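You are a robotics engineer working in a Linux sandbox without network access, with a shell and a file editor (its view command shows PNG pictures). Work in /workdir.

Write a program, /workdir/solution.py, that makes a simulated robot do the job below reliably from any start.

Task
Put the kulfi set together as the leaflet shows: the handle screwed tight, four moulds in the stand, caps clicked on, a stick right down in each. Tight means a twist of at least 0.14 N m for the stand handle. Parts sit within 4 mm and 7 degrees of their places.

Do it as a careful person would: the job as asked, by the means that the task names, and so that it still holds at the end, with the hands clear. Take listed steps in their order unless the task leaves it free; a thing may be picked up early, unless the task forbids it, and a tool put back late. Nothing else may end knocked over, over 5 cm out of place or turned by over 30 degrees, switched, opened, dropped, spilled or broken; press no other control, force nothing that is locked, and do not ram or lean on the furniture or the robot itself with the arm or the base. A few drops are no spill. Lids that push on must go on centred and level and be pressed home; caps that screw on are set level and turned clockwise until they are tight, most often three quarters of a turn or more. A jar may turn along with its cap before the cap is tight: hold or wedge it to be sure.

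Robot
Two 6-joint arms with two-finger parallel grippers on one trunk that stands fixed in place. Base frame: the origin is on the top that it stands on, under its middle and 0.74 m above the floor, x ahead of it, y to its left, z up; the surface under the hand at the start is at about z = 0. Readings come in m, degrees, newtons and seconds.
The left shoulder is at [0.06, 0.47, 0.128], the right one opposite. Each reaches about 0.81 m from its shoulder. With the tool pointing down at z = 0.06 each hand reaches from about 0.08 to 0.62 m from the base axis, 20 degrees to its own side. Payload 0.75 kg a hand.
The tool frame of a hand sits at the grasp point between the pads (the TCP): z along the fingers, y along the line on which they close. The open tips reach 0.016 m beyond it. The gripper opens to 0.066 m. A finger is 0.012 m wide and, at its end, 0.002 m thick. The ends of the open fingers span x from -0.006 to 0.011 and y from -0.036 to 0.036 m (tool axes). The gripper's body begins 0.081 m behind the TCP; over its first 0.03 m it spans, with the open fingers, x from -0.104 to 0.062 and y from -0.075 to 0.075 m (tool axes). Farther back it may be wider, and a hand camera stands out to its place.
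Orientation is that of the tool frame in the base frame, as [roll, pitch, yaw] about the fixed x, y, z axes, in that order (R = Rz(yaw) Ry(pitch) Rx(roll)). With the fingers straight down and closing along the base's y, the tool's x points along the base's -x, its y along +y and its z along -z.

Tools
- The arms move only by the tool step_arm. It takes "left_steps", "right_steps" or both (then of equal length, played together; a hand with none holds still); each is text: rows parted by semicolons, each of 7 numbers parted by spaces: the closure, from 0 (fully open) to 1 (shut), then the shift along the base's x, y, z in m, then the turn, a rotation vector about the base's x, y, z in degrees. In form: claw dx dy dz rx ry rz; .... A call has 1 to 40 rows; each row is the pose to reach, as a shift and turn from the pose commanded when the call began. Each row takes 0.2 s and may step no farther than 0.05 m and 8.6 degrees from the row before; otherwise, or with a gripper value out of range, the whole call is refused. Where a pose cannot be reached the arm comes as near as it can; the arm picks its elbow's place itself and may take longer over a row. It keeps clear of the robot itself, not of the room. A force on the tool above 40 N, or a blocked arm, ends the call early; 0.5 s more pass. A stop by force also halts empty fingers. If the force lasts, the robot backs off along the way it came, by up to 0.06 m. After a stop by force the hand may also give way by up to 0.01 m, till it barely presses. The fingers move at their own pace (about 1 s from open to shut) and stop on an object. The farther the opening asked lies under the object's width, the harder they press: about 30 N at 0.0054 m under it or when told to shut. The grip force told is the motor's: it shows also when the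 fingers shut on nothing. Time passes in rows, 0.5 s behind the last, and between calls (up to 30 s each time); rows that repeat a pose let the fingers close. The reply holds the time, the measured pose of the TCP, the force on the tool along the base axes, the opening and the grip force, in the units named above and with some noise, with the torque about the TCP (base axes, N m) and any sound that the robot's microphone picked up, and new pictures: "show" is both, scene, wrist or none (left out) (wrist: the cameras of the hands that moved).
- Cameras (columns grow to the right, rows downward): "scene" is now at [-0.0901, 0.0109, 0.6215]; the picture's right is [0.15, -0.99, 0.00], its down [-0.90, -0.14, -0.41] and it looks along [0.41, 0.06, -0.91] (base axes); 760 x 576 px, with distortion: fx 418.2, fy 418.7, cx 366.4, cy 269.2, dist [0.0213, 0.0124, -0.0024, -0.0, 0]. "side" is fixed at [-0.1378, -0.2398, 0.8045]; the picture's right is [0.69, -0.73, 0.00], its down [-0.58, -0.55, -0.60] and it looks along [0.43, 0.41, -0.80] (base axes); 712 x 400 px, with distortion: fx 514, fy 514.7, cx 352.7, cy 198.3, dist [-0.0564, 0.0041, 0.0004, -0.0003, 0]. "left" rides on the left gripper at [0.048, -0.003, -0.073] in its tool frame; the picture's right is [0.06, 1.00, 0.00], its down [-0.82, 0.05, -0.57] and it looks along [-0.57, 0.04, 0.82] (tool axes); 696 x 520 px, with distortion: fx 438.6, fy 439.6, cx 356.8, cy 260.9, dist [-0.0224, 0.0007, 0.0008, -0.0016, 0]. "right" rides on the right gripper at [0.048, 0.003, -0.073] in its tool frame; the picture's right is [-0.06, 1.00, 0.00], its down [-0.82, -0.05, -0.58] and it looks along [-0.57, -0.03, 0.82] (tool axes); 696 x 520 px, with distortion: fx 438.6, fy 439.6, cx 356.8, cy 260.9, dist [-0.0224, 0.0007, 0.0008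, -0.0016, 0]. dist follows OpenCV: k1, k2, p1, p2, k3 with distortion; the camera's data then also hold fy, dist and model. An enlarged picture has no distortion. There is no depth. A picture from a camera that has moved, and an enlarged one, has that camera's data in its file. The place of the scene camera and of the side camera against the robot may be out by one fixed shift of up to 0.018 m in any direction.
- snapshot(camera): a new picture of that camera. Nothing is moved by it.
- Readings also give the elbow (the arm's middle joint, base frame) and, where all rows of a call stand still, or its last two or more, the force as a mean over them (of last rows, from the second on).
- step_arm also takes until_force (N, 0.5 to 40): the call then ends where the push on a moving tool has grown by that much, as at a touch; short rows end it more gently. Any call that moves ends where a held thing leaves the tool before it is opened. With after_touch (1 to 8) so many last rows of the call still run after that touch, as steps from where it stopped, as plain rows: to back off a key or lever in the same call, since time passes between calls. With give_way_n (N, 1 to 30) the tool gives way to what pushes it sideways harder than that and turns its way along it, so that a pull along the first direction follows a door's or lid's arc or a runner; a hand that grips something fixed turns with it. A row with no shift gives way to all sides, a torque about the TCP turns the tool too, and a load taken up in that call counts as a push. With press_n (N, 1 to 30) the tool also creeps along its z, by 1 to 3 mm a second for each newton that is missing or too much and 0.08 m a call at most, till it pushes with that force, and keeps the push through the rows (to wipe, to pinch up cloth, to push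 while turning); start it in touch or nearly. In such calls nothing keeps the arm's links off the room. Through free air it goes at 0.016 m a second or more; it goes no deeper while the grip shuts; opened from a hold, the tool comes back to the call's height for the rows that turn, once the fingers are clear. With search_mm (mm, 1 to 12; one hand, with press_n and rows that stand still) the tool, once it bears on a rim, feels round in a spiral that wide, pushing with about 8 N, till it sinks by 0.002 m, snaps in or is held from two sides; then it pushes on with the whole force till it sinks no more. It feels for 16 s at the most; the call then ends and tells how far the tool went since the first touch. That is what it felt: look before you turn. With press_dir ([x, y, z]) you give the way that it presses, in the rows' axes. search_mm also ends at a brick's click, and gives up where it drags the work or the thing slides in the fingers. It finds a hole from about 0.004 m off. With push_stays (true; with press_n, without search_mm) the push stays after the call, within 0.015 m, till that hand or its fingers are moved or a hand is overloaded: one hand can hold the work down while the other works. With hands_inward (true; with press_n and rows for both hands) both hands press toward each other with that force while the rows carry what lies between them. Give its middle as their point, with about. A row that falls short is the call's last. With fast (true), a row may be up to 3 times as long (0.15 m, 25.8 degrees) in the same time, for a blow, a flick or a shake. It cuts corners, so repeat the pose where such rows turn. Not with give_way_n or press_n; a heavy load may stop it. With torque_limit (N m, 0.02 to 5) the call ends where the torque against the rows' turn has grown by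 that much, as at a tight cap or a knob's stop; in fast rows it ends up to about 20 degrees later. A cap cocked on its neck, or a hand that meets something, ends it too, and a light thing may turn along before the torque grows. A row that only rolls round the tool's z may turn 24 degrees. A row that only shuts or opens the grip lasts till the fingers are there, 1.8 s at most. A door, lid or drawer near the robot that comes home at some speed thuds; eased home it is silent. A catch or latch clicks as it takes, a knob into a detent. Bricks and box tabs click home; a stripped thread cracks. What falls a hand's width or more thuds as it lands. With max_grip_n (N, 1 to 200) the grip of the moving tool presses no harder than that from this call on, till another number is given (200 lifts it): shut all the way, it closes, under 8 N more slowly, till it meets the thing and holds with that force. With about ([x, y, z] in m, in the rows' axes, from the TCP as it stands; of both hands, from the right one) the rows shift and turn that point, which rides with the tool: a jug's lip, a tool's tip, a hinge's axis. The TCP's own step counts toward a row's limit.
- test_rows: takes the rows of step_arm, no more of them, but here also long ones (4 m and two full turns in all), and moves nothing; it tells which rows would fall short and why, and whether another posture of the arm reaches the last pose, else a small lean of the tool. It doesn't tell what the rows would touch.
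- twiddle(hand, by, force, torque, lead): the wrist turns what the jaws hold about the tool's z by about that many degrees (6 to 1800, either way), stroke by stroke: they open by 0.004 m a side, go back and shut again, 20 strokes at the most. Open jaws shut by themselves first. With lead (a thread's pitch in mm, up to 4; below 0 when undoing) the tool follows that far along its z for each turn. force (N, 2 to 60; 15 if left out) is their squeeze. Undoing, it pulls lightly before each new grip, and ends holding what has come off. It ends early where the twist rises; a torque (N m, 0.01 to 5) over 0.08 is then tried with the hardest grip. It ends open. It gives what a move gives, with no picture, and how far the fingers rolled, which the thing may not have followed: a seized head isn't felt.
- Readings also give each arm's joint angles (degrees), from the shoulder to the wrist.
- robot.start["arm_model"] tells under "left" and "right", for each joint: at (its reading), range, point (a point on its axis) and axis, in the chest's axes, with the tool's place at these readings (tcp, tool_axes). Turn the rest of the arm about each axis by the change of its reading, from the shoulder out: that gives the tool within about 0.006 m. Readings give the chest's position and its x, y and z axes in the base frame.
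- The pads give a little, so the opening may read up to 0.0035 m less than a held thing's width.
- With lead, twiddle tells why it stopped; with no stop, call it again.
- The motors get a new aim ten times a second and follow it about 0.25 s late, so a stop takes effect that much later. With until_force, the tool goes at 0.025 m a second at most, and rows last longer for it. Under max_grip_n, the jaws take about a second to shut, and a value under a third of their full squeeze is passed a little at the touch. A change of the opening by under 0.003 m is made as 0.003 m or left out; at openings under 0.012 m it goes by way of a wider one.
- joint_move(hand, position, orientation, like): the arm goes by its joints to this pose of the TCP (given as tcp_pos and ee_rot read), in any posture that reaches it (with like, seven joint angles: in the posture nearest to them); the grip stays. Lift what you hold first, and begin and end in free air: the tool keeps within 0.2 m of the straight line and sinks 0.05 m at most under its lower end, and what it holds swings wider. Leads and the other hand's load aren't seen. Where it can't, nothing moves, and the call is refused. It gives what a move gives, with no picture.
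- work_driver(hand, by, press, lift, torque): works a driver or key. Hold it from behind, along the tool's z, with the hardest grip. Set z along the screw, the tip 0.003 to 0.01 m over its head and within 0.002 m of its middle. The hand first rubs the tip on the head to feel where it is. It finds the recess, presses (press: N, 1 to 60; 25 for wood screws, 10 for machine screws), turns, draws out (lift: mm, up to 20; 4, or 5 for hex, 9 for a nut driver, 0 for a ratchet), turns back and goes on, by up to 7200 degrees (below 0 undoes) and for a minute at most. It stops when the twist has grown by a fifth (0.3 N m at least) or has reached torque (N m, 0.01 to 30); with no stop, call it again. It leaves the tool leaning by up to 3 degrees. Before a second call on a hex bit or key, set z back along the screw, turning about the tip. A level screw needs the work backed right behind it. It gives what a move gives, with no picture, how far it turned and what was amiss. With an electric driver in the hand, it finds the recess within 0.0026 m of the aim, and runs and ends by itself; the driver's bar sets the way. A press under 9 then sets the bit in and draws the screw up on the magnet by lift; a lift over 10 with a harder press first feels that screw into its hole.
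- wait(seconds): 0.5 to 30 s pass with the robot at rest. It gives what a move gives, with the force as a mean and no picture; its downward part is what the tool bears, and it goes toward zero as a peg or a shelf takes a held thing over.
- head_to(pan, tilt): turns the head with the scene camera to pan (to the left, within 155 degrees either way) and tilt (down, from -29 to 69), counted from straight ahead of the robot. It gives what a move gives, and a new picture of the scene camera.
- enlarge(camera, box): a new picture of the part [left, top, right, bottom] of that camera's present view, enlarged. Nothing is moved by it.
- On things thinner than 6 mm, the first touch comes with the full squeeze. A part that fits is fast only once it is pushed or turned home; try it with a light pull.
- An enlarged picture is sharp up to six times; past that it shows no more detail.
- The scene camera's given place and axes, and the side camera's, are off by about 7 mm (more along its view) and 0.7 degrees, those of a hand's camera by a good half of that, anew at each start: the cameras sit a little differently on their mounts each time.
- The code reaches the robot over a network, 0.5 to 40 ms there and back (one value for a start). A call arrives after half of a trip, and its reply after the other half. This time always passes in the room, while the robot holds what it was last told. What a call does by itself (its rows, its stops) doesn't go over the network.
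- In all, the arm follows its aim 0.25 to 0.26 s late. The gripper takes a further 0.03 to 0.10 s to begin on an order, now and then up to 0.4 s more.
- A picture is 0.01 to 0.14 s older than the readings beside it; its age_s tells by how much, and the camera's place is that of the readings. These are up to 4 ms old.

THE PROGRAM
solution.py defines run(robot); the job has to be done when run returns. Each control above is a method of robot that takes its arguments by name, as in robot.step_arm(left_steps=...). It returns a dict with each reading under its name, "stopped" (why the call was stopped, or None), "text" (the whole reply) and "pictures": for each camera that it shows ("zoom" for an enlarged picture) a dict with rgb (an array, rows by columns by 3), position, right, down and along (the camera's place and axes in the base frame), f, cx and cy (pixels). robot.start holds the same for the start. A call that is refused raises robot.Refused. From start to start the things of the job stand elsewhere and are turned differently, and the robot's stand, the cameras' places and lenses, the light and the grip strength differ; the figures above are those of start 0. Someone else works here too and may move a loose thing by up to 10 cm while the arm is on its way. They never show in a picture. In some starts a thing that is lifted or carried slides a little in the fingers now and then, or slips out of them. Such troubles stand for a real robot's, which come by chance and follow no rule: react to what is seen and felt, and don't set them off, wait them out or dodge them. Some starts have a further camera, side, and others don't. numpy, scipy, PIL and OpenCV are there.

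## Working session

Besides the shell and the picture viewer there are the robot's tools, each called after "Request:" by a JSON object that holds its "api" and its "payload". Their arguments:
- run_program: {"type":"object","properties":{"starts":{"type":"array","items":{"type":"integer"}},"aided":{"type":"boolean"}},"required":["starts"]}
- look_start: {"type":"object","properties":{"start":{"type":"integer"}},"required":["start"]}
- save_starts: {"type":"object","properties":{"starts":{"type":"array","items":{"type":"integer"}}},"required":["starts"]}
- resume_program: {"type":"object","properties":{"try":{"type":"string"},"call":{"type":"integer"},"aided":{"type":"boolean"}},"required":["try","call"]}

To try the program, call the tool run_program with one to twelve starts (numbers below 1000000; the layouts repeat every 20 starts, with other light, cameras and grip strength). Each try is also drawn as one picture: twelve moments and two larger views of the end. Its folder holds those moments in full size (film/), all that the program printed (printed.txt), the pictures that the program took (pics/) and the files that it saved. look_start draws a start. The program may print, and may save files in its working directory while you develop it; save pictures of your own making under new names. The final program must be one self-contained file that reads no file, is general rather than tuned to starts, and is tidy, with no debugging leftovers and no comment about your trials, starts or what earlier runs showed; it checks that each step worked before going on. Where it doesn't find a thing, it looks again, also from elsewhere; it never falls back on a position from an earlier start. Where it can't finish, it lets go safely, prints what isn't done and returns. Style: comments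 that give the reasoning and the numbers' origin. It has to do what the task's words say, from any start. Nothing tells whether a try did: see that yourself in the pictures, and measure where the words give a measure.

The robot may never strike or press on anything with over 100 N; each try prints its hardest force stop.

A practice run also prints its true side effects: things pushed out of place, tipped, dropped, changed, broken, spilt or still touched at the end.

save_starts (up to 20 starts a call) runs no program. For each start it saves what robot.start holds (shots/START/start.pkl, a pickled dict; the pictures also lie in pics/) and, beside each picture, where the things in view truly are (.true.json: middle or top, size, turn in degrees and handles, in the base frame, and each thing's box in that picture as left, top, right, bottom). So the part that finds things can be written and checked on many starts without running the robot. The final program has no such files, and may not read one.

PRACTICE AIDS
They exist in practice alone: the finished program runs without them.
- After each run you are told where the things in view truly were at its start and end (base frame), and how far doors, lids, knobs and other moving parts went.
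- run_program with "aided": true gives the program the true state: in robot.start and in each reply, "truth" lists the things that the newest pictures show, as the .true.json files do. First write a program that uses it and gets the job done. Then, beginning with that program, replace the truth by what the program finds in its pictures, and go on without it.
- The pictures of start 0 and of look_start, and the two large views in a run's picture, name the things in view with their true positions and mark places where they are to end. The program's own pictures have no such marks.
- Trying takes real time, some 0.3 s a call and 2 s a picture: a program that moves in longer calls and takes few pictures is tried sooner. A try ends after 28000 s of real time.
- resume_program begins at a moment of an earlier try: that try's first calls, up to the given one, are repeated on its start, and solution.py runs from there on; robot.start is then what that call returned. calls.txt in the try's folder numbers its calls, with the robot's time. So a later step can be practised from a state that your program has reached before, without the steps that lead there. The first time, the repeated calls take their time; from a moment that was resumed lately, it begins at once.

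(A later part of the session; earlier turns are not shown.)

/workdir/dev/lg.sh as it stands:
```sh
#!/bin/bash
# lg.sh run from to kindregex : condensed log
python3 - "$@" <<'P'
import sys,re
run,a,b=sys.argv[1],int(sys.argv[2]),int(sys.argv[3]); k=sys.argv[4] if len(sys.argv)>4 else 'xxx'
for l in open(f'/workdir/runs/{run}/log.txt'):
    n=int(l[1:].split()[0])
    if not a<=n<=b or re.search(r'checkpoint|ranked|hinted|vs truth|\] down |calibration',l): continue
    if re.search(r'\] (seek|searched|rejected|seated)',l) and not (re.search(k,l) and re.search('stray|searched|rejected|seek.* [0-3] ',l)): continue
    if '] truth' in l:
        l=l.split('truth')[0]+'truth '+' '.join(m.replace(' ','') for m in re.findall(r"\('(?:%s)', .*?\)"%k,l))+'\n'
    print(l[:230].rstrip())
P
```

```bash
cd /workdir && for r in "291 638 644" "291 676 681" "291 755 760" "295 704 709" "299 669 674" "299 706 711"; do set -- $r; echo "== $1"; sed -n "$2,$3p" runs/035_start$1/detail.txt | sed 's/stopped in row.*measured one/STOP/' | cut -c1-150; done; dev/lg.sh 035_start291 612 682 stick;  dev/lg.sh 035_start299 640 712 stick; dev/lg.sh 035_start295 680 790 stick
```

```text
== 291
638 1037.1 snapshot {'camera': 'right'}  
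639 1039.1 step_arm {'right_steps': 7}  [0.2323, -0.2703, 0.0416] [0.3, 1.5, 3.2] [-0.07, 0.08, 0.02] 0.0165 []
640 1039.1 snapshot {'camera': 'right'}  
641 1040.6 step_arm {'right_steps': 4}  [0.2333, -0.273, 0.0258] [1.7, 2.2, 2.9] [-0.1, 0.08, 0.01] 0.0165 []
642 1041.9 step_arm {'right_steps': 4}  [0.239, -0.2717, 0.0241] [-9.9, -2.1, 26.1] [-0.02, 0.19, -0.07] 0.0154 []
643 1042.9 step_arm {'right_steps': 3} STOP']
644 1042.9 snapshot {'camera': 'scene'}  
== 291
676 1097.1 step_arm {'right_steps': 2}  [0.2438, -0.2709, 0.0229] [-3.5, -1.5, 25.2] [0.11, 0.12, -0.07] 0.0199 ['stops so far: 1, the hardest at 43 N
677 1098.0 step_arm {'right_steps': 2}  [0.2438, -0.2709, 0.0228] [-4.3, 0.3, 28.6] [0.0, 0.16, -0.11] 0.0199 ['stops so far: 1, the hardest at 43 N']
678 1098.9 step_arm {'right_steps': 2}  [0.2439, -0.2708, 0.0227] [-4.7, 0.5, 28.4] [0.09, 0.14, -0.06] 0.0199 ['stops so far: 1, the hardest at 43 N'
679 1099.8 step_arm {'right_steps': 2}  [0.244, -0.2708, 0.0227] [-3.8, 0.5, 31.3] [0.01, 0.18, 0.0] 0.0199 ['stops so far: 1, the hardest at 43 N']
680 1100.8 step_arm {'right_steps': 2}  [0.2441, -0.2707, 0.0227] [-3.2, 1.2, 28.7] [0.14, 0.15, -0.07] 0.0199 ['stops so far: 1, the hardest at 43 N'
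681 1100.8 snapshot {'camera': 'scene'}  
== 291
755 1238.1 snapshot {'camera': 'right'}  
756 1239.5 step_arm {'right_steps': 4}  [0.2479, -0.269, 0.0276] [2.3, 1.9, 8.3] [-0.19, 0.08, 0.04] 0.0216 ['stops so far: 3, the hardest at 45 N']
757 1240.5 step_arm {'right_steps': 2}  [0.2481, -0.2689, 0.0274] [-3.9, -0.8, 10.0] [-0.28, 0.14, 0.02] 0.0221 ['stops so far: 3, the hardest at 45 N
758 1242.0 step_arm {'right_steps': 5}  [0.2512, -0.2675, 0.0232] [-7.6, -1.1, 37.7] [-0.11, 0.28, 0.1] 0.0199 ['stops so far: 3, the hardest at 45 N'
759 1242.9 step_arm {'right_steps': 2} STOP']
760 1242.9 snapshot {'camera': 'scene'}  
== 295
704 1212.5 step_arm {'left_steps': 2}  [0.2233, -0.0441, 0.0331] [-0.4, -3.8, -1.0] [0.09, 0.06, 0.05] 0.0156 []
705 1213.5 step_arm {'left_steps': 2}  [0.2234, -0.0438, 0.0331] [-0.3, -0.6, -1.6] [-0.14, 0.06, 0.0] 0.0156 []
706 1214.4 step_arm {'left_steps': 2}  [0.2238, -0.0419, 0.0331] [0.0, -0.4, -1.0] [-0.08, 0.05, 0.05] 0.0156 []
707 1215.7 step_arm {'left_steps': 4}  [0.2266, -0.0462, 0.0321] [-3.6, 11.0, 9.8] [0.13, 0.05, 0.06] 0.015 []
708 1216.8 step_arm {'left_steps': 3}  [0.227, -0.0471, 0.0317] [-4.2, 8.1, 17.1] [0.05, -0.02, 0.07] 0.0145 []
709 1216.8 snapshot {'camera': 'scene'}  
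== 299
669 1167.7 step_arm {'left_steps': 6}  [0.248, -0.0877, 0.0391] [-2.9, 13.9, 0.2] [0.08, 0.13, -0.01] 0.0158 []
670 1167.7 snapshot {'camera': 'left'}  
671 1169.4 step_arm {'left_steps': 5}  [0.2546, -0.0868, 0.0231] [3.6, -13.9, -1.4] [0.09, -0.03, 0.06] 0.0158 []
672 1170.9 step_arm {'left_steps': 5}  [0.2575, -0.0921, 0.0228] [-4.7, 12.5, 10.0] [0.23, 0.13, -0.05] 0.0155 []
673 1172.1 step_arm {'left_steps': 3}  [0.2575, -0.0927, 0.0226] [-0.9, -3.2, 17.5] [0.12, 0.02, 0.08] 0.0152 []
674 1172.1 snapshot {'camera': 'scene'}  
== 299
706 1241.3 step_arm {'left_steps': 5}  [0.255, -0.0846, 0.0231] [2.4, -16.1, -0.9] [0.11, -0.06, 0.09] 0.0158 []
707 1242.3 step_arm {'left_steps': 2}  [0.2554, -0.0851, 0.023] [-1.9, -2.1, 7.1] [0.18, 0.1, 0.04] 0.0158 []
708 1243.2 step_arm {'left_steps': 2}  [0.2554, -0.0842, 0.0231] [-1.1, 6.8, -1.0] [-0.01, -0.02, -0.07] 0.0158 []
709 1244.7 step_arm {'left_steps': 5}  [0.2582, -0.0901, 0.0231] [-5.2, 9.8, 9.5] [0.17, 0.12, 0.03] 0.0155 []
710 1245.9 step_arm {'left_steps': 3}  [0.2583, -0.0905, 0.0227] [0.9, -5.2, 18.3] [0.13, 0.18, 0.07] 0.0149 []
711 1245.9 snapshot {'camera': 'scene'}  
[612 997s] sight stick 0.82 [ 1.7 -1.  -0.4]mm [-0.1 -0.2  0. ]deg
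[615 1002s] gripped stick 0.0034 [ 0.2 -1.2  0.2]mm [ 0.  -0.1 -0.1]deg
[617 1003s] in hand stick 0.83 [ 0.1 -0.6 -0.6]mm [ 0.3  0.3 -0.3]deg 0.0034
[619 1008s] in hand stick 0.83 [ 1.5 -0.4 -1.7]mm [ 0.1  1.  -0.1]deg 0.0034
[620 1008s] cap by head 0.79 [0.4 0.2 0. ]mm [-0.1 -0.3 -0. ]deg
[620 1008s] stick by head 0.84 [-0.5  0.7 -0.2]mm [ 0.2  0.  -0. ]deg
[632 1024s] landed [ 0.2 -1.6 -0.1]mm [-0.1  0.5 -0.5]deg
[635 1027s] sight stick 0.78 [ 0.4 -0.6 -0.3]mm [-0.7 -0.3  0.1]deg
[635 1027s] placed [-0.6 -2.4 -0.4]mm [-0.4  0.7 56.9]deg
[635 1027s] PLAN stick 2.9 (359.1,-303.8,2.7) z(-56.1,11.3,0.05) right 65 2
[638 1037s] sight stick 0.75 [ 0.6  0.6 -0.2]mm [-0.2 -1.3  0.5]deg
[640 1039s] sight stick 0.72 [-2.   0.1 -0.5]mm [-0.3 -1.5  0. ]deg
[643 1043s] TROUBLE the fingers are blocked on their way to the stick
[644 1043s] truth ('stick',[331,-15,76],1,-31.0) ('stick',[385,-100,76],2,-83.0) ('stick',[297,-288,10],87,-104.0) ('stick',[315,-85,76],0,71.0)
[653 1053s] seek stick (360.7,-303.2,2.2) z(-56.3,10.5,0.00) None stray
[660 1072s] examined stick 0.76 (360.7,-303.2,2.2) z(-56.3,10.5,0.00) (364.5,-303.0,-0.0) z(-55.7,12.1,0.10) [ 0.2989 -0.2888  0.0069]
[661 1072s] truth ('stick',[331,-15,76],1,-31.0) ('stick',[385,-100,76],2,-83.0) ('stick',[297,-289,10],87,-104.0) ('stick',[315,-85,76],0,71.0)
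[661 1072s] PLAN stick 4.5 (364.5,-303.0,-0.0) z(-55.7,12.1,0.10) right 75 2
[664 1085s] sight stick 0.68 [-0.   0.3 -0.3]mm [-0.3 -1.3  0.3]deg
[666 1087s] sight stick 0.61 [-2.3  0.4 -0.8]mm [-0.3 -1.7  0.4]deg
[680 1101s] TROUBLE the fingers are blocked on their way to the stick
[681 1101s] truth ('stick',[331,-15,76],1,-31.0) ('stick',[385,-100,76],2,-83.0) ('stick',[299,-287,10],87,-105.0) ('stick',[315,-85,76],0,71.0)
[641 1116s] sight stick 0.82 [-0.3  0.8  0.1]mm [ 0.  -0.1 -0. ]deg
[644 1121s] gripped stick 0.0037 [-0.4  0.9 -0.6]mm [ 0.4  0.4 -0.1]deg
[646 1122s] in hand stick 0.83 [ 0.2 -0.6 -0.6]mm [ 0.2  0.3 -0.2]deg 0.0037
[648 1127s] in hand stick 0.81 [0.  0.3 0. ]mm [-0.1  0.   0.1]deg 0.0037
[649 1127s] cap by head 0.8 [-0.5 -0.4  0. ]mm [ 0.1 -0.2  0. ]deg
[649 1127s] stick by head 0.84 [-0.3 -1.2 -0.1]mm [-0.  0. -0.]deg
[660 1142s] landed [-0.1 -1.4 -0.4]mm [-0.4 -0.4  0.1]deg
[663 1146s] sight stick 0.78 [-0.   2.2  0.8]mm [-0.3  0.2 -0.1]deg
[663 1146s] placed [ 0.8 -0.   0.4]mm [ -0.5  -0.2 -21. ]deg
[663 1146s] PLAN stick 4.9 (225.2,-208.6,5.5) z(18.8,54.1,-0.00) left 90 0
[668 1166s] sight stick 0.61 [-0.6  0.1 -0.1]mm [ 0.5 -0.2  0.1]deg
[670 1168s] sight stick 0.61 [ 1.2  1.6 -0.9]mm [-2.2  0.9 -1.1]deg
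[673 1172s] TROUBLE the fingers are blocked on their way to the stick
[674 1172s] truth ('stick',[252,61,76],2,-114.0) ('stick',[313,23,76],3,-111.0) ('stick',[238,-145,6],90,-20.0) ('stick',[314,-324,2],90,79.0)
[683 1184s] seek stick (391.7,-336.7,0.3) z(-56.4,10.4,-0.00) None stray
[683 1184s] seek stick (224.1,-206.9,5.2) z(20.1,53.6,-0.04) None stray
[690 1199s] examined stick 0.79 (391.7,-336.7,0.3) z(-56.4,10.4,-0.00) (258.6,-312.1,0.5) z(56.3,-10.4,-0.01) [ 0.3249 -0.3244 -0.0001]
[691 1199s] truth ('stick',[252,61,76],2,-114.0) ('stick',[313,23,76],3,-111.0) ('stick',[238,-143,6],90,-20.0) ('stick',[314,-324,2],90,79.0)
[697 1217s] examined stick 0.79 (224.1,-206.9,5.2) z(20.1,53.6,-0.04) (269.4,-80.3,4.8) z(-18.9,-54.1,0.00) [ 0.2471 -0.144   0.0049]
[698 1217s] truth ('stick',[252,61,76],2,-114.0) ('stick',[313,23,76],3,-111.0) ('stick',[238,-143,6],90,-20.0) ('stick',[314,-324,2],90,79.0)
[698 1217s] PLAN stick 4.9 (224.7,-207.7,4.9) z(18.9,54.1,-0.00) left 90 0
[703 1238s] sight stick 0.59 [ 0.1  0.6 -0.1]mm [ 0.5 -0.2  0.1]deg
[705 1240s] sight stick 0.51 [ 1.3  2.9 -1.4]mm [-2.1  0.9 -1.2]deg
[710 1246s] TROUBLE the fingers are blocked on their way to the stick
[711 1246s] truth ('stick',[252,61,76],2,-114.0) ('stick',[313,23,76],3,-111.0) ('stick',[239,-144,6],90,-20.0) ('stick',[314,-324,2],90,79.0)
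[686 1161s] seek stick (305.0,-150.0,4.6) z(-31.2,48.0,0.01) None stray
[693 1185s] examined stick 0.78 (305.0,-150.0,4.6) z(-31.2,48.0,0.01) (227.7,-37.2,15.9) z(32.3,-47.1,-0.09) [ 0.2657 -0.0926  0.0102]
[694 1185s] truth ('stick',[271,106,76],2,-173.0) ('stick',[263,-92,11],86,-143.0) ('stick',[258,35,76],3,-78.0) ('stick',[330,22,76],2,-83.0)
[694 1185s] PLAN stick 6.1 (303.8,-148.1,4.4) z(-32.3,47.1,0.09) left 65 3
[700 1208s] sight stick 0.76 [ 0.3  0.6 -0.3]mm [-0.6 -0.4  0. ]deg
[702 1210s] sight stick 0.74 [ 0.1  1.3 -1.3]mm [-0.7 -0.5 -0. ]deg
[708 1217s] TROUBLE the fingers are blocked on their way to the stick
[709 1217s] truth ('stick',[271,106,76],2,-173.0) ('stick',[265,-95,11],86,-143.0) ('stick',[258,35,76],3,-78.0) ('stick',[330,22,76],2,-83.0)
[719 1231s] seek stick (307.1,-152.0,2.4) z(-31.8,47.5,0.06) None stray
[726 1248s] examined stick 0.76 (307.1,-152.0,2.4) z(-31.8,47.5,0.06) (305.9,-150.9,1.6) z(-32.0,47.3,0.08) [ 0.2682 -0.0951  0.007 ]
[727 1248s] truth ('stick',[271,106,76],2,-173.0) ('stick',[265,-95,11],86,-143.0) ('stick',[258,35,76],3,-78.0) ('stick',[330,22,76],2,-83.0)
[727 1248s] PLAN stick 6.5 (230.5,-39.4,12.4) z(32.0,-47.3,-0.08) right 65 3
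[730 1261s] sight stick 0.65 [-2.2 -2.1  0. ]mm [0.4 0.3 1.5]deg
[732 1263s] sight stick 0.65 [-0.3  0.5 -0.2]mm [ 0.5  0.4 -0.5]deg
[735 1267s] TROUBLE the fingers are blocked on their way to the stick
[736 1267s] truth ('stick',[271,106,76],2,-173.0) ('stick',[265,-95,11],86,-143.0) ('stick',[258,35,76],3,-78.0) ('stick',[330,22,76],2,-83.0)
[745 1274s] seek stick (230.6,-39.5,13.3) z(32.6,-46.6,-0.12) None stray
[752 1293s] examined stick 0.73 (230.6,-39.5,13.3) z(32.6,-46.6,-0.12) (305.2,-150.7,1.1) z(-32.0,47.1,0.11) [ 0.2674 -0.0952  0.0086]
[753 1293s] truth ('stick',[271,106,76],2,-173.0) ('stick',[265,-95,11],86,-143.0) ('stick',[258,35,76],3,-78.0) ('stick',[330,22,76],2,-83.0)
[753 1293s] PLAN stick 6.2 (305.2,-150.7,1.1) z(-32.0,47.1,0.11) left 65 3
[759 1318s] sight stick 0.75 [ 1.3  0.6 -0.3]mm [-0.6 -0.4  0.2]deg
[761 1320s] sight stick 0.74 [ 0.1  1.3 -1.4]mm [-0.5 -0.4  0.1]deg
[764 1324s] TROUBLE the fingers are blocked on their way to the stick
[765 1324s] truth ('stick',[271,106,76],2,-173.0) ('stick',[268,-101,11],86,-143.0) ('stick',[258,35,76],3,-78.0) ('stick',[330,22,76],2,-83.0)
[775 1338s] seek stick (310.3,-155.8,-1.5) z(-32.3,47.0,0.10) None stray
[782 1357s] examined stick 0.78 (310.3,-155.8,-1.5) z(-32.3,47.0,0.10) (308.5,-156.9,4.2) z(-32.2,47.2,0.09) [ 0.2706 -0.1013  0.01  ]
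[783 1357s] truth ('stick',[271,106,76],2,-173.0) ('stick',[268,-100,11],86,-143.0) ('stick',[258,35,76],3,-78.0) ('stick',[330,22,76],2,-83.0)
[783 1357s] PLAN stick 6.1 (308.5,-156.9,4.2) z(-32.2,47.2,0.09) left 65 3
[789 1380s] sight stick 0.74 [ 0.1  0.6 -0.4]mm [-0.7 -0.5 -0.3]deg
```

```bash
cd /workdir && grep -n TROUBLE runs/035_start285/log.txt runs/035_start286/log.txt | cut -c1-160; dev/lg.sh 035_start285 230 420 mould | head -90
```

```text
runs/035_start285/log.txt:86:[113 209s] TROUBLE the handle sits askew
runs/035_start285/log.txt:163:[249 407s] TROUBLE drill
runs/035_start285/log.txt:210:[300 483s] TROUBLE drill
runs/035_start285/log.txt:238:[314 508s] TROUBLE the left arm finds no free way
runs/035_start285/log.txt:273:[345 599s] TROUBLE drill
runs/035_start285/log.txt:300:[359 622s] TROUBLE the left arm finds no free way
runs/035_start285/log.txt:329:[380 685s] TROUBLE the left arm finds no free way
runs/035_start285/log.txt:358:[401 748s] TROUBLE the left arm finds no free way
runs/035_start285/log.txt:387:[421 812s] TROUBLE the left arm finds no free way
runs/035_start285/log.txt:416:[441 874s] TROUBLE the left arm finds no free way
runs/035_start285/log.txt:445:[462 942s] TROUBLE the left arm finds no free way
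runs/035_start285/log.txt:474:[482 1003s] TROUBLE the left arm finds no free way
runs/035_start285/log.txt:503:[502 1067s] TROUBLE the left arm finds no free way
runs/035_start286/log.txt:229:[384 669s] TROUBLE drill
runs/035_start286/log.txt:260:[409 710s] TROUBLE drill
runs/035_start286/log.txt:295:[439 769s] TROUBLE drill
runs/035_start286/log.txt:396:[609 1077s] TROUBLE the mould is not where it was
runs/035_start286/log.txt:406:[620 1087s] TROUBLE the stand is not to be seen
runs/035_start286/log.txt:416:[628 1097s] TROUBLE the stand is not to be seen
runs/035_start286/log.txt:426:[636 1106s] TROUBLE the stand is not to be seen
runs/035_start286/log.txt:436:[644 1114s] TROUBLE the stand is not to be seen
runs/035_start286/log.txt:446:[652 1122s] TROUBLE the stand is not to be seen
runs/035_start286/log.txt:456:[660 1131s] TROUBLE the stand is not to be seen
runs/035_start286/log.txt:466:[668 1139s] TROUBLE the stand is not to be seen
runs/035_start286/log.txt:476:[676 1146s] TROUBLE the stand is not to be seen
runs/035_start286/log.txt:486:[684 1154s] TROUBLE the stand is not to be seen
runs/035_start286/log.txt:496:[692 1162s] TROUBLE the stand is not to be seen
[237 385s] PLAN mould 2.6 (248.5,427.5,29.4) z(57.3,0.5,0.00) left 60 3
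[240 396s] sight mould 0.79 [-0.6 -0.3  0.2]mm [-0.   0.1  0.1]deg
[242 398s] sight mould 0.77 [ 0.   0.1 -0.3]mm [ 0.  -0.4 -0.1]deg
[245 402s] gripped mould 0.0368 [ 0.1  0.2 -1. ]mm [-0.2 -0.1  0.1]deg
[247 404s] in hand mould 0.81 [ 0.1  0.2 -0.6]mm [ 0.   0.1 -0. ]deg 0.0367
[247 404s] DROP mould (246.7,427.1,75.7) z(57.3,0.9,0.00)
[249 407s] TROUBLE drill
[250 407s] truth ('mould',[298,425,30],90,-89.0) ('mould',[296,345,30],90,-90.0) ('mould',[424,425,30],90,-90.0) ('mould',[424,345,30],90,-90.0)
[260 411s] PLAN mould 2.6 (249.8,426.8,29.7) z(57.3,1.5,0.01) left 60 3
[263 422s] sight mould 0.78 [-0.1 -0.3 -0.3]mm [-0.   0.2  0.2]deg
[265 423s] sight mould 0.77 [ 0.   0.3 -0.4]mm [ 0.  -0.6 -0.2]deg
[270 430s] gripped mould 0.0369 [-1.   0.8 -0.6]mm [ 0.2  0.1 -0.1]deg
[272 431s] in hand mould 0.8 [ 1.2 -0.1 -1.1]mm [ 0.2  1.8 -0.3]deg 0.0369
[274 438s] in hand mould 0.82 [-0.   0.3  0.2]mm [-0.2 -0.8  0.4]deg 0.0368
[275 438s] watch stand 0.77 [-0.3 -0.3 -0. ]mm [ 0. -0.  0.]deg
[284 449s] landed [-0.9  0.4  0.5]mm [ 0.4 -0.  -0.2]deg
[287 453s] sight mould 0.82 [ 0.4  0.6 -0.4]mm [-0.2 -0.1 -0. ]deg
[287 453s] placed [-0.5  1.5  0.1]mm [ -0.2  -0.3 179.9]deg
[287 453s] PLAN mould 2.6 (376.5,428.9,29.5) z(57.3,0.9,0.00) left 75 1
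[290 463s] sight mould 0.79 [-0.4 -0.4  0.2]mm [-0.   0.  -0.3]deg
[292 465s] sight mould 0.77 [-0.   0.2 -0.1]mm [ 0.  -0.3 -0. ]deg
[295 470s] gripped mould 0.0371 [-0.5  0.  -1.4]mm [-0.1  0.  -0.2]deg
[297 471s] in hand mould 0.8 [ 0.5  0.2 -2.4]mm [-0.   1.5  0.2]deg 0.0369
[298 480s] DROP mould (300.7,171.2,108.5) z(-0.8,0.2,1.00)
[300 483s] TROUBLE drill
[301 483s] truth ('mould',[399,215,48],0,169.0) ('mould',[296,345,30],90,-90.0) ('mould',[80,183,16],83,91.0) ('mould',[424,345,30],90,-90.0)
[310 492s] rejected mould (323.0,160.3,11.6) z(-22.1,-6.4,0.92)
[310 492s] seek mould (122.8,300.7,11.0) z(-46.0,33.4,0.12) None stray
[314 508s] TROUBLE the left arm finds no free way
[315 508s] truth ('mould',[399,215,48],0,169.0) ('mould',[296,345,30],90,-90.0) ('mould',[91,327,16],83,-151.0) ('mould',[424,345,30],90,-90.0)
[323 538s] seek mould (122.8,300.7,10.9) z(-46.0,33.4,0.12) None stray
[331 566s] examined mould 0.83 (122.8,300.7,10.9) z(-46.0,33.4,0.12) (123.1,300.9,9.5) z(-45.8,33.7,0.13) [0.0879 0.3268 0.0152]
[332 566s] truth ('mould',[399,215,48],0,169.0) ('mould',[296,345,30],90,-90.0) ('mould',[91,327,16],83,-151.0) ('mould',[424,345,30],90,-90.0)
[332 566s] PLAN mould 2.7 (249.8,347.8,28.9) z(57.3,0.7,0.00) left 75 1
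[335 581s] sight mould 0.81 [-0.8 -0.5  1.1]mm [-0.  -0.  -0.1]deg
[337 583s] sight mould 0.79 [-0.2 -0.2 -0.2]mm [-0.   0.1 -0.1]deg
[340 588s] gripped mould 0.0373 [-0.5  0.5 -1. ]mm [ 0.1  0.1 -0.1]deg
[342 589s] in hand mould 0.79 [-1.5 -0.3  0.3]mm [ 0.1 -0.2 -0.3]deg 0.037
[343 596s] DROP mould (273.9,209.5,103.4) z(-0.2,0.2,1.00)
[345 599s] TROUBLE drill
[346 599s] truth ('mould',[399,215,48],0,169.0) ('mould',[233,224,16],83,-106.0) ('mould',[91,327,16],83,-151.0) ('mould',[424,345,30],90,-90.0)
[355 606s] seek mould (123.2,301.5,9.4) z(-46.2,33.1,0.13) None stray
[355 606s] seek mould (273.1,210.7,10.7) z(-53.6,19.2,0.11) None stray
[359 622s] TROUBLE the left arm finds no free way
[360 622s] truth ('mould',[399,215,48],0,169.0) ('mould',[233,224,16],83,-106.0) ('mould',[91,327,16],83,-151.0) ('mould',[424,345,30],90,-90.0)
[368 651s] seek mould (273.4,210.9,10.0) z(-53.6,19.2,0.11) None stray
[368 651s] seek mould (123.3,301.5,9.4) z(-46.2,33.1,0.13) None stray
[375 668s] examined mould 0.82 (273.4,210.9,10.0) z(-53.6,19.2,0.11) (272.8,210.7,10.7) z(-53.7,18.9,0.12) [0.2316 0.2252 0.0158]
[376 668s] truth ('mould',[399,215,48],0,169.0) ('mould',[233,224,16],83,-106.0) ('mould',[91,327,16],83,-151.0) ('mould',[424,345,30],90,-90.0)
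[380 685s] TROUBLE the left arm finds no free way
[381 685s] truth ('mould',[399,215,48],0,169.0) ('mould',[233,224,16],83,-106.0) ('mould',[91,327,16],83,-151.0) ('mould',[424,345,30],90,-90.0)
[389 711s] seek mould (273.1,210.7,10.7) z(-53.6,19.2,0.11) None stray
[389 711s] seek mould (123.3,301.6,9.3) z(-46.2,33.1,0.13) None stray
[396 727s] examined mould 0.82 (273.1,210.7,10.7) z(-53.6,19.2,0.11) (272.7,210.7,10.7) z(-53.7,18.9,0.12) [0.2315 0.2253 0.0159]
[397 727s] truth ('mould',[399,215,48],0,169.0) ('mould',[233,224,16],83,-106.0) ('mould',[91,327,16],83,-151.0) ('mould',[424,345,30],90,-90.0)
[401 748s] TROUBLE the left arm finds no free way
[402 748s] truth ('mould',[399,215,48],0,169.0) ('mould',[233,224,16],83,-106.0) ('mould',[91,327,16],83,-151.0) ('mould',[424,345,30],90,-90.0)
[410 782s] seek mould (273.0,210.7,10.7) z(-53.6,19.1,0.11) None stray
[410 782s] seek mould (123.2,301.6,9.3) z(-46.2,33.1,0.13) None stray
[417 799s] examined mould 0.82 (273.0,210.7,10.7) z(-53.6,19.1,0.11) (272.8,210.6,10.5) z(-53.6,19.1,0.12) [0.2316 0.2253 0.0157]
[418 799s] truth ('mould',[399,215,48],0,169.0) ('mould',[233,224,16],83,-106.0) ('mould',[91,327,16],83,-151.0) ('mould',[424,345,30],90,-90.0)
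```

```bash
cd /workdir && cat dev/harness.py; cat src/p5*; cat src/p4*
```

```text
# development harness: loads src/p*.py into this module, adds logging, overlays and checkpoints
import sys, os, glob, pickle, time, json, traceback
for _f in sorted(glob.glob('/workdir/src/p*.py')): exec(compile(open(_f).read(), _f, 'exec'), globals())
np.set_printoptions(suppress=True, linewidth=200, precision=4)
STATE = {'n': 0, 't': 0, 'k': 0, 'truth': {}, 'overlay': True}
LOG = open('log.txt', 'w') if 'runs' in os.getcwd() or os.environ.get('DEVLOG') else open(os.devnull, 'w')
def note(*a):
    print(f"[{STATE['n']} {STATE['t']:.0f}s]", *a, file=LOG, flush=True)
def ps(T):
    return f"({T[0,3]*1e3:.1f},{T[1,3]*1e3:.1f},{T[2,3]*1e3:.1f}) z({np.degrees(T[0,2]):.1f},{np.degrees(T[1,2]):.1f},{T[2,2]:.2f})"
def gs(A, B):
    g = gap(A, B); return f"{(g[:3]*1e3).round(1)}mm {np.degrees(g[3:]).round(1)}deg"
class Rec:
    def __init__(s, robot): s.r = robot; s.start = robot.start; s.Refused = robot.Refused; s.calls = open('detail.txt', 'w'); s.all = open('all.pkl', 'wb')
    def __getattr__(s, name):
        def call(**k):
            r = getattr(s.r, name)(**k); STATE['n'] += 1; STATE['t'] = r.get('time_s', STATE['t'])
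            if r.get('truth'): STATE['truth'] = r['truth']
            pickle.dump((name, k, {a: b for a, b in r.items() if a != 'pictures'}), s.all); s.all.flush()
            side = k.get('hand') or ('left' if 'left_steps' in k else 'right' if 'right_steps' in k else None)
            kk = {a: (b.count(';') + 1 if a.endswith('_steps') else b) for a, b in k.items()}
            extra = [l for l in r.get('text', '').split('\n') if l and not l.startswith(('left_', 'right_', 'time_s', 'chest', 'head pan')) and 'joints allow' not in l]
            print(STATE['n'], STATE['t'], name, kk, r.get('stopped') or '', *([r[side + x] for x in ('_tcp_pos', '_contact_force', '_ft_torque', '_gripper_width')] if side and 'left_tcp_pos' in r else []), extra if name not in ('snapshot', 'enlarge') else '', file=s.calls, flush=True)
            return r
        return call
def draw(view, items, name=None, crop=True):
    im = np.clip(view.rgb, 0, 255).astype(np.uint8)[..., ::-1].copy(); im[view.masked > 0] //= 2
    for shape, T, colour in items:
        for u, v in view.outline(shape, T)[1]: cv2.circle(im, (int(u * 4), int(v * 4)), 3, colour, -1, cv2.LINE_AA, 2)
    if name: os.makedirs('ov', exist_ok=True); cv2.imwrite(f'ov/{name}.jpg', im)
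    return im
_fit = fit
def fit(views, shape, T, trust, expected=None, others=(), *a, **k):
    result = _fit(views, shape, T, trust, expected, others, *a, **k); R, share, _ = result
    if STATE['overlay'] and max(v.size[0] for v in views) < 1000:
        kind = next((n for n, s in SHAPES.items() if s is shape), 'wires'); STATE['k'] += 1
        for i, v in enumerate(views): draw(v, [(shape, T if expected is None else expected, (255, 0, 0)), (shape, R, (0, 255, 0))], f"{STATE['n']:04d}_{STATE['k']:03d}{'abc'[i]}_{kind}_{int(share*100)}")
    return result
class _P(pickle.Pickler):
    def persistent_id(s, o):
        if isinstance(o, Rec): return 'robot'
        if isinstance(o, (Turned, Wires)): return next((n for n, v in globals().items() if v is o), None)
def _vstate(v): return {**v.__dict__, 'maps': {}, 'rgb': v.rgb.clip(0, 255).astype(np.uint8)}
def _vset(v, d): v.__dict__.update(d); v.rgb = v.rgb.astype(np.float32)
View.__getstate__, View.__setstate__ = _vstate, _vset
def checkpoint(job, name):
    if job.earlier is not None and job.earlier.dtype != np.uint8: job.earlier = job.earlier.clip(0, 255).round().astype(np.uint8)
    gazes, job.gazes = job.gazes, None
    with open(f'ck_{name}.pkl', 'wb') as f: _P(f).dump((job, STATE['n']))
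    job.gazes = gazes
    note('checkpoint', name)
def restore(path, robot=None):
    class U(pickle.Unpickler):
        def persistent_load(s, pid): return robot if pid == 'robot' else globals()[pid]
    job, STATE['n'] = U(open(path, 'rb')).load()
    job.__dict__.setdefault('doubts', []); job.gazes = itertools.cycle(GAZES)
    for a in job.arms:
        if not hasattr(a, 'command'): a.command = a.undrooped(a.joints()) + a.slack
    return job
def true_parts(things):
    out = []
    for t in things:
        kind = {'kulfi stand': 'stand', 'kulfi mould': 'mould', 'mould cap': 'cap', 'kulfi stick': 'stick', 'stand handle': 'handle'}.get(t['name'])
        if not kind: continue
        R = rot(t['yaw'] * DEG * Z) @ rot((-90 * DEG if t['tilt'] > 60 else 0) * X)
        out.append(Part(kind, pose(R, t['centre']) @ shift(-SHAPES[kind].middle)))
    return out

_pano = Head.panorama
def _panorama(self):
    v = _pano(self); n = STATE['n']
    cv2.imwrite(f'pano{n}.png', np.clip(v.rgb[..., ::-1], 0, 255).astype(np.uint8)); pickle.dump((v.f, v.c, v.T), open(f'pano{n}.pkl', 'wb'))
    return v
Head.panorama = _panorama
def compare(c):
    c.link.call('snapshot', camera='scene'); pickle.dump(STATE['truth'], open(f"truth{STATE['n']}.pkl", 'wb'))
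    out = []
    for t in true_parts(STATE['truth']):
        P = c.room.all(t.kind)
        d = min(([round(x * 1e3) for x in p.centre() - t.centre()] for p in P), key=np.linalg.norm) if P else None
        out.append(f'{t.kind}{d}')
    note('vs truth', ' '.join(out), {k: len(c.room.all(k)) for k in COUNTS})

def extra(r): return [l for l in r.get('text', '').split('\n') if l and not l.startswith(('left_', 'right_', 'time_s', 'chest', 'head pan')) and 'joints allow' not in l]
def zoom(c, point, r, name):
    v = c.head_view(point, r); draw(v, [], f"{STATE['n']:04d}_{name}"); return v

def tell_truth(c):
    c.link.call('snapshot', camera='scene')
    note('truth', [(t['name'].split()[-1], [round(x * 1e3) for x in t['centre']], t.get('tilt'), t.get('yaw')) for t in STATE['truth'] if 'cloth' not in t['name']], [a.opening() for a in c.arms])

def drill(job, kind, count, seed, deaf=False):
    """lets parts of this kind fall on their way"""
    rng = np.random.default_rng(seed); left = [count, deaf, False]
    _travel, _carry, _call = Arm.travel, Hands.carry, Link.call
    def fall(arm):
        left[0] -= 1; left[2] = False; note('DROP', kind, ps(arm.tool() @ arm.held.grip.in_hand))
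        arm.jaws(min(OPEN, arm.held.grip.width + 8 * MM)); arm.jaws(0); raise Trouble('drill')
    def carry(s, arm, goal, hover):
        if arm.held.kind == kind and left[0] > 0 and rng.random() < 0.75:
            if rng.random() < 0.3: fall(arm)
            left[2] = True
        _carry(s, arm, goal, hover)
    def travel(arm, corners, *a, **k):
        if not (left[2] and arm.held): return _travel(arm, corners, *a, **k)
        u = rng.uniform(0.05, 1) * len(corners); i = int(u); way = [arm.joints(), *corners]
        _travel(arm, [*corners[:i], way[i] + (u - i) * (way[i + 1] - way[i])]); fall(arm)
    def call(s, *a, **k):
        n = s.snaps; r = _call(s, *a, **k)
        if left[1] and s.snaps > n: s.snaps = n; left[1] = False; note('DEAF')
        return r
    Arm.travel, Hands.carry, Link.call = travel, carry, call

def shove(job, seed):
    """moves the stand by its handle now and then, without the program knowing"""
    rng = np.random.default_rng(seed); when = set(rng.choice(np.arange(1, 12), 3, replace=False).tolist()); _next = Job.next_step
    def next_step(s, kind):
        room = s.room; done = 12 - sum(s.left_to_do().values()); handle = room.on_seat('handle', 0)
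        if done in when and handle and handle.fast and not any(a.held for a in s.arms):
            when.discard(done)
            for _ in range(300):
                off = np.r_[rng.uniform(-0.1, 0.1, 2), 0]; turn = rng.uniform(-30, 30) * DEG
                way = np.concatenate([place(room.stand.T, STAND.skin) + t * off for t in (0.25, 0.5, 0.75, 1)])
                arms = [a for a in s.arms if s.reaches_knob(a, room.stand.T) and s.reaches_knob(a, shift(off) @ room.stand.T) and s.stance(a, handle.T, KNOB, 0, [handle])[0] < np.inf]
                if 0.03 < np.linalg.norm(off) < 0.1 and room.stand.T[0, 3] + off[0] > 0.2 and arms and room.distance(way, [room.stand, *room.seated()], table=False).min() > 6 * MM: break
            else: note('no shove'); return _next(s, kind)
            arm = arms[0]; old = room.stand.T; H = handle.T
            s.close_in(arm, s.approach(arm, handle, KNOB), KNOB, handle); T = arm.tool()
            for t in (1, -1, 0):
                goal = shift(off) @ turned_about(T[:3, 3], t * turn * Z) @ T
                if arm.solve(lifted(goal, 0.04)) is not None: break
            arm.glide(lifted(T, 6 * MM), 0.02); arm.glide(lifted(goal, 6 * MM), 0.03); arm.glide(goal, 0.02); arm.relax(); arm.jaws(KNOB.opening)
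            arm.way_out = arm.tool() @ KNOB.back; s.withdraw(arm); handle.T = H
            room.move_stand(on_table(goal @ inv(T) @ old)); s.park(arm); room.move_stand(old)
            note('SHOVED', done, off.round(3), round(t * turn / DEG)); tell_truth(s)
        return _next(s, kind)
    Job.next_step = next_step


# ---------------------------------------------------------------------------------------------
# Finding things on the table: colour tells roughly where, edges tell exactly what and how
# ---------------------------------------------------------------------------------------------

def lying(height, slope=0):
    """On its side along x, its foot's middle at this height (mm) and its axis rising by the slope."""
    return pose(rot((90 - slope) * DEG * Y), height * MM * Z)


def stands_up(T):
    return abs(T[2, 2]) > 0.95


def each_way(rests, degrees):
    return [spin(a * DEG) @ T for T in rests for a in ([0] if stands_up(T) else degrees)]


def leaning(shape, slope):
    """With its lower end on the ground and its axis rising by the slope."""
    return lifted(lying(0, slope), -place(lying(0, slope), shape.skin)[:, 2].min())


# The ways in which a part can come to rest on a flat top follow from its profile.
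RESTS = {'handle': [np.eye(4), lying(9.5, 2.3)], 'mould': [lying(11, 7), np.eye(4), lying(88, -90)],
         'cap': [np.eye(4), lying(23.8), lying(22, -90)], 'stick': [lying(2.5)]}
LIES = {kind: each_way(rests, range(0, 360, 10)) for kind, rests in RESTS.items()}
LIES['stick'] = each_way(RESTS['stick'], range(0, 180, 4))
LIES['stand'] = [spin(a * DEG) for a in range(0, 360, 10)]
LIES['cap tray'] = [spin(a * DEG) for a in range(0, 360, 4)]
LIES['mould tray'] = [spin(a * DEG) for a in range(-88, 89, 4)]
LIES['leaflet'] = each_way([lying(3, 60)], range(-21, 22, 3))
# A part that was dropped may also have come to lean on something.
LEANS = {kind: each_way([leaning(SHAPES[kind], slope) for slope in slopes], range(0, 360, step))
         for kind, slopes, step in (('handle', (-45, -20, 25, 50), 10), ('mould', (-45, -20, 30, 55), 12),
                                    ('cap', (-64, 35, 65), 30), ('stick', (15, 35, 60), 5))}
# Each thing's own colour comes first, then those of what it may carry or show inside.
COLOURS = {'cap tray': ('wood', 'red'), 'mould tray': ('wood', 'steel'), 'stand': ('steel', 'red'),
           'handle': ('black',), 'mould': ('steel', 'black'), 'cap': ('red',), 'stick': ('wood',)}


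def colour_cues(view, ground):
    """Where the picture has each colour. Judging against the table takes out light and colour cast."""
    table = view.pixels(ground[ground[:, 2] == 0])
    table = table[view.inside(table)].astype(int)
    if len(table) < 20:
        raise Trouble('the table is out of sight')
    red, green, blue = np.moveaxis((view.rgb + 1) / np.median(view.rgb[table[:, 1], table[:, 0]], axis=0), 2, 0)
    cues = {'steel': (blue > 1.07 * red) & (green > 0.3), 'black': (red < 0.42) & (red < 1.25 * blue),
            'red': red > 1.9 * green, 'wood': (red > 1.25 * blue) & (red < 1.9 * green)}
    return {colour: cue & ~view.masked for colour, cue in cues.items()}


def places_by_colour(view, shape, rests, ground, cue, count):
    """For each way to rest, the few places where the shape would cover most of the cue."""
    # Only a patch of about the shape's size counts, not a whole wall of that colour.
    near, wide = (cv2.blur(cue.astype(np.float32), (int(size / view.pixel_size(ground.mean(axis=0))) | 1,) * 2)
                  for size in (GRID, 3 * shape.size))
    cue = near - wide
    skin = shape.skin[np.linspace(0, len(shape.skin) - 1, 23).astype(int)]
    for rest in rests:
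        rest = shift(-place(rest, shape.middle) * (1, 1, 0)) @ rest
        pixels = view.pixels(ground[:, None] + place(rest, shape.middle + 0.9 * (skin - shape.middle)))
        cover = cv2.remap(cue, pixels.astype(np.float32), None, cv2.INTER_NEAREST).mean(axis=1)
        for _ in range(count):
            best = cover.argmax()
            if cover[best] > 0.1:
                yield shift(ground[best]) @ rest
            cover[np.linalg.norm(ground - ground[best], axis=1) < 35 * MM] = 0


def recognise(view, shape, T, others=(), across=10 * MM):
    """Fits a thing that rests about as T says: its height and slope hold, its place and turn less."""
    trust = belief(across, 3 * MM, 2 * DEG, 8 * DEG, pivot=T[:3, :3] @ shape.middle)
    return fit([view], shape, T, trust, others=others, blurs=(6, 4, 3, 2, 1.5, 1))


def find(view, shape, guesses, reach, others, count):
    """Slides the guesses up to `reach` and fits the likeliest; the best comes first."""
    if not guesses:
        return []
    pixels = reach / view.pixel_size(np.mean(guesses, axis=0)[:3, 3])
    found, tried = [], []
    for T in search(view, shape, guesses, pixels, others, shrink=4 if shape.size > 120 * MM else 2):
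        middle = place(T, shape.middle)
        if sum(np.linalg.norm(middle - other) < 25 * MM for other in tried) < 4 and len(tried) < 4 * count + 8:
            tried.append(middle)
            found.append(recognise(view, shape, T, others, min(reach, 10 * MM)))
    return sorted(found, key=evidence, reverse=True)


def confirm(view, shape, guesses, others):
    """The best fit where a thing is expected. Sliding may be led astray, so the first guess is also tried as it is."""
    trust = belief(2 * MM, 2 * MM, 2 * DEG, 2 * DEG, pivot=guesses[0][:3, :3] @ shape.middle)
    unslid = fit([view], shape, guesses[0], trust, others=others, blurs=(2.5, 2, 1.5, 1))
    return max([unslid, *find(view, shape, guesses, 4 * MM, others, 1)], key=evidence)


def triangulate(views, shape, T, others, possible):
    """A part's pose from several pictures, when T is how it seemed to lie in the first of them.

    One picture leaves open how far off the part is, and how it slopes towards that camera.
    """
    middle = place(T, shape.middle)
    ray = unit(middle - views[0].T[:3, 3])
    across = unit(np.cross(ray, T[:3, 2]))
    turned = [turned_about(middle, slope * DEG * across) @ T for slope in range(0, 360, 10)]
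    guesses = [shift((height * MM - place(U, shape.skin)[:, 2].min()) / ray[2] * ray) @ U
               for U in turned for height in range(0, 101, 10)]
    slid = [list(slide(view, shape, guesses, 14, others, level=False)) for view in views]
    merits = np.sum([[merit for merit, _ in row] for row in slid], axis=0)

    def ranked(guesses):
        """Fits as free as these find some 60 % of their edges by chance."""
        fits = [fit(views, shape, U, belief(10 * MM, 10 * MM, 10 * DEG, 10 * DEG, pivot=U[:3, :3] @ shape.middle),
                    others=others, blurs=(8, 6, 4, 3, 2, 1.5)) for U in guesses]
        return sorted(fits, key=lambda found: (possible(found.T), evidence(found, 0.6)), reverse=True)

    order = np.argsort(-merits)
    likeliest = [*order[:4], *itertools.islice((i for i in order[4:] if possible(guesses[i])), 4)]
    fits = ranked([T] + [row[i][1] for row in slid[1:] for i in likeliest])
    # Only its ends tell where a long thing lies along its axis, and they pull from close by alone.
    return ranked([found.T @ shift(along * shape.height * Z) for found in fits[:2]
                   for along in np.linspace(-0.24, 0.24, 9)])[0]


# ---------------------------------------------------------------------------------------------
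# The head's camera
# ---------------------------------------------------------------------------------------------

GAZES = [(0, 52), (15, 48), (-15, 48), (0, 44)]     # pan and tilt; the first shows all that the arms reach


class Head:
    """Once it has the table in view the head is left alone, so one calibration serves."""

    def __init__(self, link, pan, tilt):
        self.link = link
        self.whole = View(link.call('head_to', pan=pan, tilt=tilt)['pictures']['scene'])

    def enlarged(self, middle, half):
        half = np.minimum(half, self.whole.size / 2)
        middle = np.clip(middle, half, self.whole.size - half)
        box = [int(round(value)) for value in (*(middle - half), *(middle + half))]
        return self.link.call('enlarge', camera='scene', box=box)['pictures']['zoom']

    def close_up(self, point, radius):
        half = max(radius / self.whole.pixel_size(point), self.whole.size[1] / 12)
        half = half * self.whole.size / self.whole.size[1]
        return View(self.enlarged(self.whole.pixels(point), half), self.whole.T)

    def panorama(self):
        """The table in one sharp picture, pieced together from six enlarged ones."""
        f, size = 2.8 * self.whole.f[0], (self.whole.size * (2.8, 1.8)).astype(int)
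        total, weights = 0, 1e-6
        for middle in itertools.product((0.18, 0.5, 0.82), (0.345, 0.655)):
            tile = self.enlarged(middle * self.whole.size, 0.18 * self.whole.size)
            scale = f / tile['f']
            warp = np.c_[scale * np.eye(2), size / 2 - scale * np.array([tile['cx'], tile['cy']])]
            rows, columns = (np.minimum(np.arange(n), np.arange(n)[::-1]) for n in tile['rgb'].shape[:2])
            weight = cv2.warpAffine(np.outer(rows, columns).astype(np.float32), warp, tuple(map(int, size)))[..., None]
            total += weight * cv2.warpAffine(tile['rgb'], warp, tuple(map(int, size)), flags=cv2.INTER_CUBIC)
            weights += weight
        view = View({'rgb': total / weights, 'f': f, 'cx': size[0] / 2, 'cy': size[1] / 2}, self.whole.T)
        view.masked = weights[..., 0] < 200     # the blank margin and the tiles' outermost pixels
        return view

    def calibrate(self, stand):
        """Moves the camera to where it sees the stand in the place that the arms found for it."""
        view = self.close_up(stand.centre(), 0.1)
        guess = search(view, STAND, [stand.T @ spin(a * DEG) for a in (-3, 0, 3)], 150, level=False)[0]
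        trust = belief(15 * MM, 15 * MM, 0.7 * DEG, 0.7 * DEG, pivot=view.T[:3, 3] - stand.T[:3, 3])
        seen, share, _ = fit([view], STAND, guess, trust, expected=stand.T, blurs=(8, 6, 4, 3, 2, 1.5, 1, 1))
        if share < 0.55:
            raise Trouble('the head does not see the stand where the hands saw it')
        self.whole.T = stand.T @ inv(seen) @ self.whole.T


# ---------------------------------------------------------------------------------------------
# Calibration of the arms: the stand, seen from many postures, has to come out in one place
# ---------------------------------------------------------------------------------------------

FINGERTIPS = np.array([4, 0, 10]) * MM
SIGHTING_ERROR = np.repeat([0.4 * MM, 0.15 * DEG], 3)


def viewpoints(room, arm, target, nearest):
    """Postures that show the target to the hand's camera from all sides, from this far or a bit more."""
    towards, postures = heading_of(target - arm.shoulder), []
    for _ in range(4000):
        heading, tilt, roll, distance = room.random.uniform([-50, 0, -110, nearest], [50, 60, 110, nearest + 0.1])
        R = hand_axes(towards + heading * DEG, tilt * DEG) @ rot(roll * DEG * Z)
        sight = R @ rot(-25 * DEG * Y) @ Z     # passes between the open fingertips
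        q = arm.solve(pose(R, target - distance * sight - R @ arm.given_mount[:3, 3]))
        # The arm may not be calibrated yet, so it keeps three times the usual room.
        if sight[2] < -0.5 and q is not None and room.clearance(arm, q, OPEN)[0] > 3 * WIDE:
            postures.append(q)
            if len(postures) == 60:
                break
    return np.array(postures)


def most_telling(arm, postures, count):
    """The postures that tell the joints' errors apart best, in the order of the shortest way."""
    if len(postures) < count:
        return postures
    cameras = [arm.true_chain(postures, e)[0] @ arm.mount(e) @ shift(0.2 * Z)
               for e in np.r_[[np.zeros(len(ERROR_SIZES))], np.diag(ERROR_SIZES)]]
    effects = np.array([[gap(A, B) for A, B in zip(cameras[0], moved)] for moved in cameras[1:]])
    effects = np.r_[effects, np.eye(6)[:, None].repeat(len(postures), axis=1) * 0.05] / SIGHTING_ERROR
    told = np.einsum('inj,knj->nik', effects, effects)
    known, chosen = np.eye(len(effects)), []
    for _ in range(count):
        chosen.append(np.linalg.slogdet(known + told)[1].argmax())
        known, told[chosen[-1]] = known + told[chosen[-1]], 0
    return min(itertools.permutations(postures[chosen]),
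               key=lambda order: np.abs(np.diff(order, axis=0)).max(axis=1).sum())


def stand_seen(view, T):
    """The stand's pose in a picture from a camera that may be some degrees out; None if it isn't there."""
    guesses = [shift(depth * view.T[:3, 2]) @ T @ spin(turn * DEG)
               for turn in (-8, -4, 0, 4, 8) for depth in (-0.015, 0, 0.015)]
    trust = belief(30 * MM, 30 * MM, 8 * DEG, 8 * DEG)
    fits = [fit([view], STAND, guess, trust, blurs=(8, 6, 4, 3, 2, 1.5, 1, 1))
            for guess in search(view, STAND, guesses, 160, level=False)[:2]]
    T, share, _ = max(fits, key=evidence)
    return T if share > 0.6 else None


def fingertips_seen(arm, views):
    """The fingertips in the camera's frame: in the mean of some pictures only the fingers are sharp.

    The stand's sightings have placed the camera to about a millimetre, so they needn't be sought.
    """
    mount = arm.mount()
    mean = View({'rgb': np.mean([view.rgb for view in views], axis=0), 'f': views[0].f[0], 'fy': views[0].f[1],
                 'cx': views[0].c[0], 'cy': views[0].c[1]}, mount)
    trust = belief(3 * MM, 3 * MM, 0.3 * DEG, 0.3 * DEG, pivot=mount[:3, 3])
    tool, share, _ = fit([mean], finger_edges(arm.opening()), np.eye(4), trust, blurs=(10, 7, 5, 3, 2, 1.5, 1))
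    note('fingers', round(share, 2), gs(np.eye(4), tool))
    # Both fingers give a share of 0.8, one of them alone up to 0.6.
    return place(inv(mount) @ tool, FINGERTIPS) if share > 0.72 else None


def solve_errors(arms, stand, sightings, fingertips):
    """Fits both arms' errors and the stand's place to all sightings; returns each one's misfit."""
    count = len(ERROR_SIZES)

    def stand_pose(x):
        return shift([*(x[-3:-1] * 20 * MM), 0]) @ stand.T @ spin(x[-1] * 3 * DEG)

    def misfits(x):
        rows = []
        for arm, errors in zip(arms, x[:-3].reshape(2, count) * ERROR_SIZES):
            if sightings[arm]:
                q, seen = map(np.array, zip(*sightings[arm]))
                T = arm.true_chain(q, errors)[0] @ arm.mount(errors) @ seen @ inv(stand_pose(x))
                rows.append(np.c_[place(T, stand.centre()) - stand.centre(),
                                  Rotation.from_matrix(T[:, :3, :3]).as_rotvec()] / SIGHTING_ERROR)
        return np.concatenate(rows)

    def residuals(x):
        tips = [(place(inv(arm.mount(errors)), FINGERTIPS) - fingertips[arm]) / (0.3 * MM)
                for arm, errors in zip(arms, x[:-3].reshape(2, count) * ERROR_SIZES) if fingertips.get(arm) is not None]
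        return np.r_[misfits(x).ravel(), np.ravel(tips), x]

    x = least_squares(residuals, np.r_[np.ravel([arm.errors / ERROR_SIZES for arm in arms]), 0, 0, 0],
                      loss='soft_l1', f_scale=2.5, xtol=1e-4).x
    result = np.abs(misfits(x)).max(axis=1)
    arms[0].errors, arms[1].errors = x[:-3].reshape(2, count) * ERROR_SIZES
    stand.T = stand_pose(x)
    return result
```

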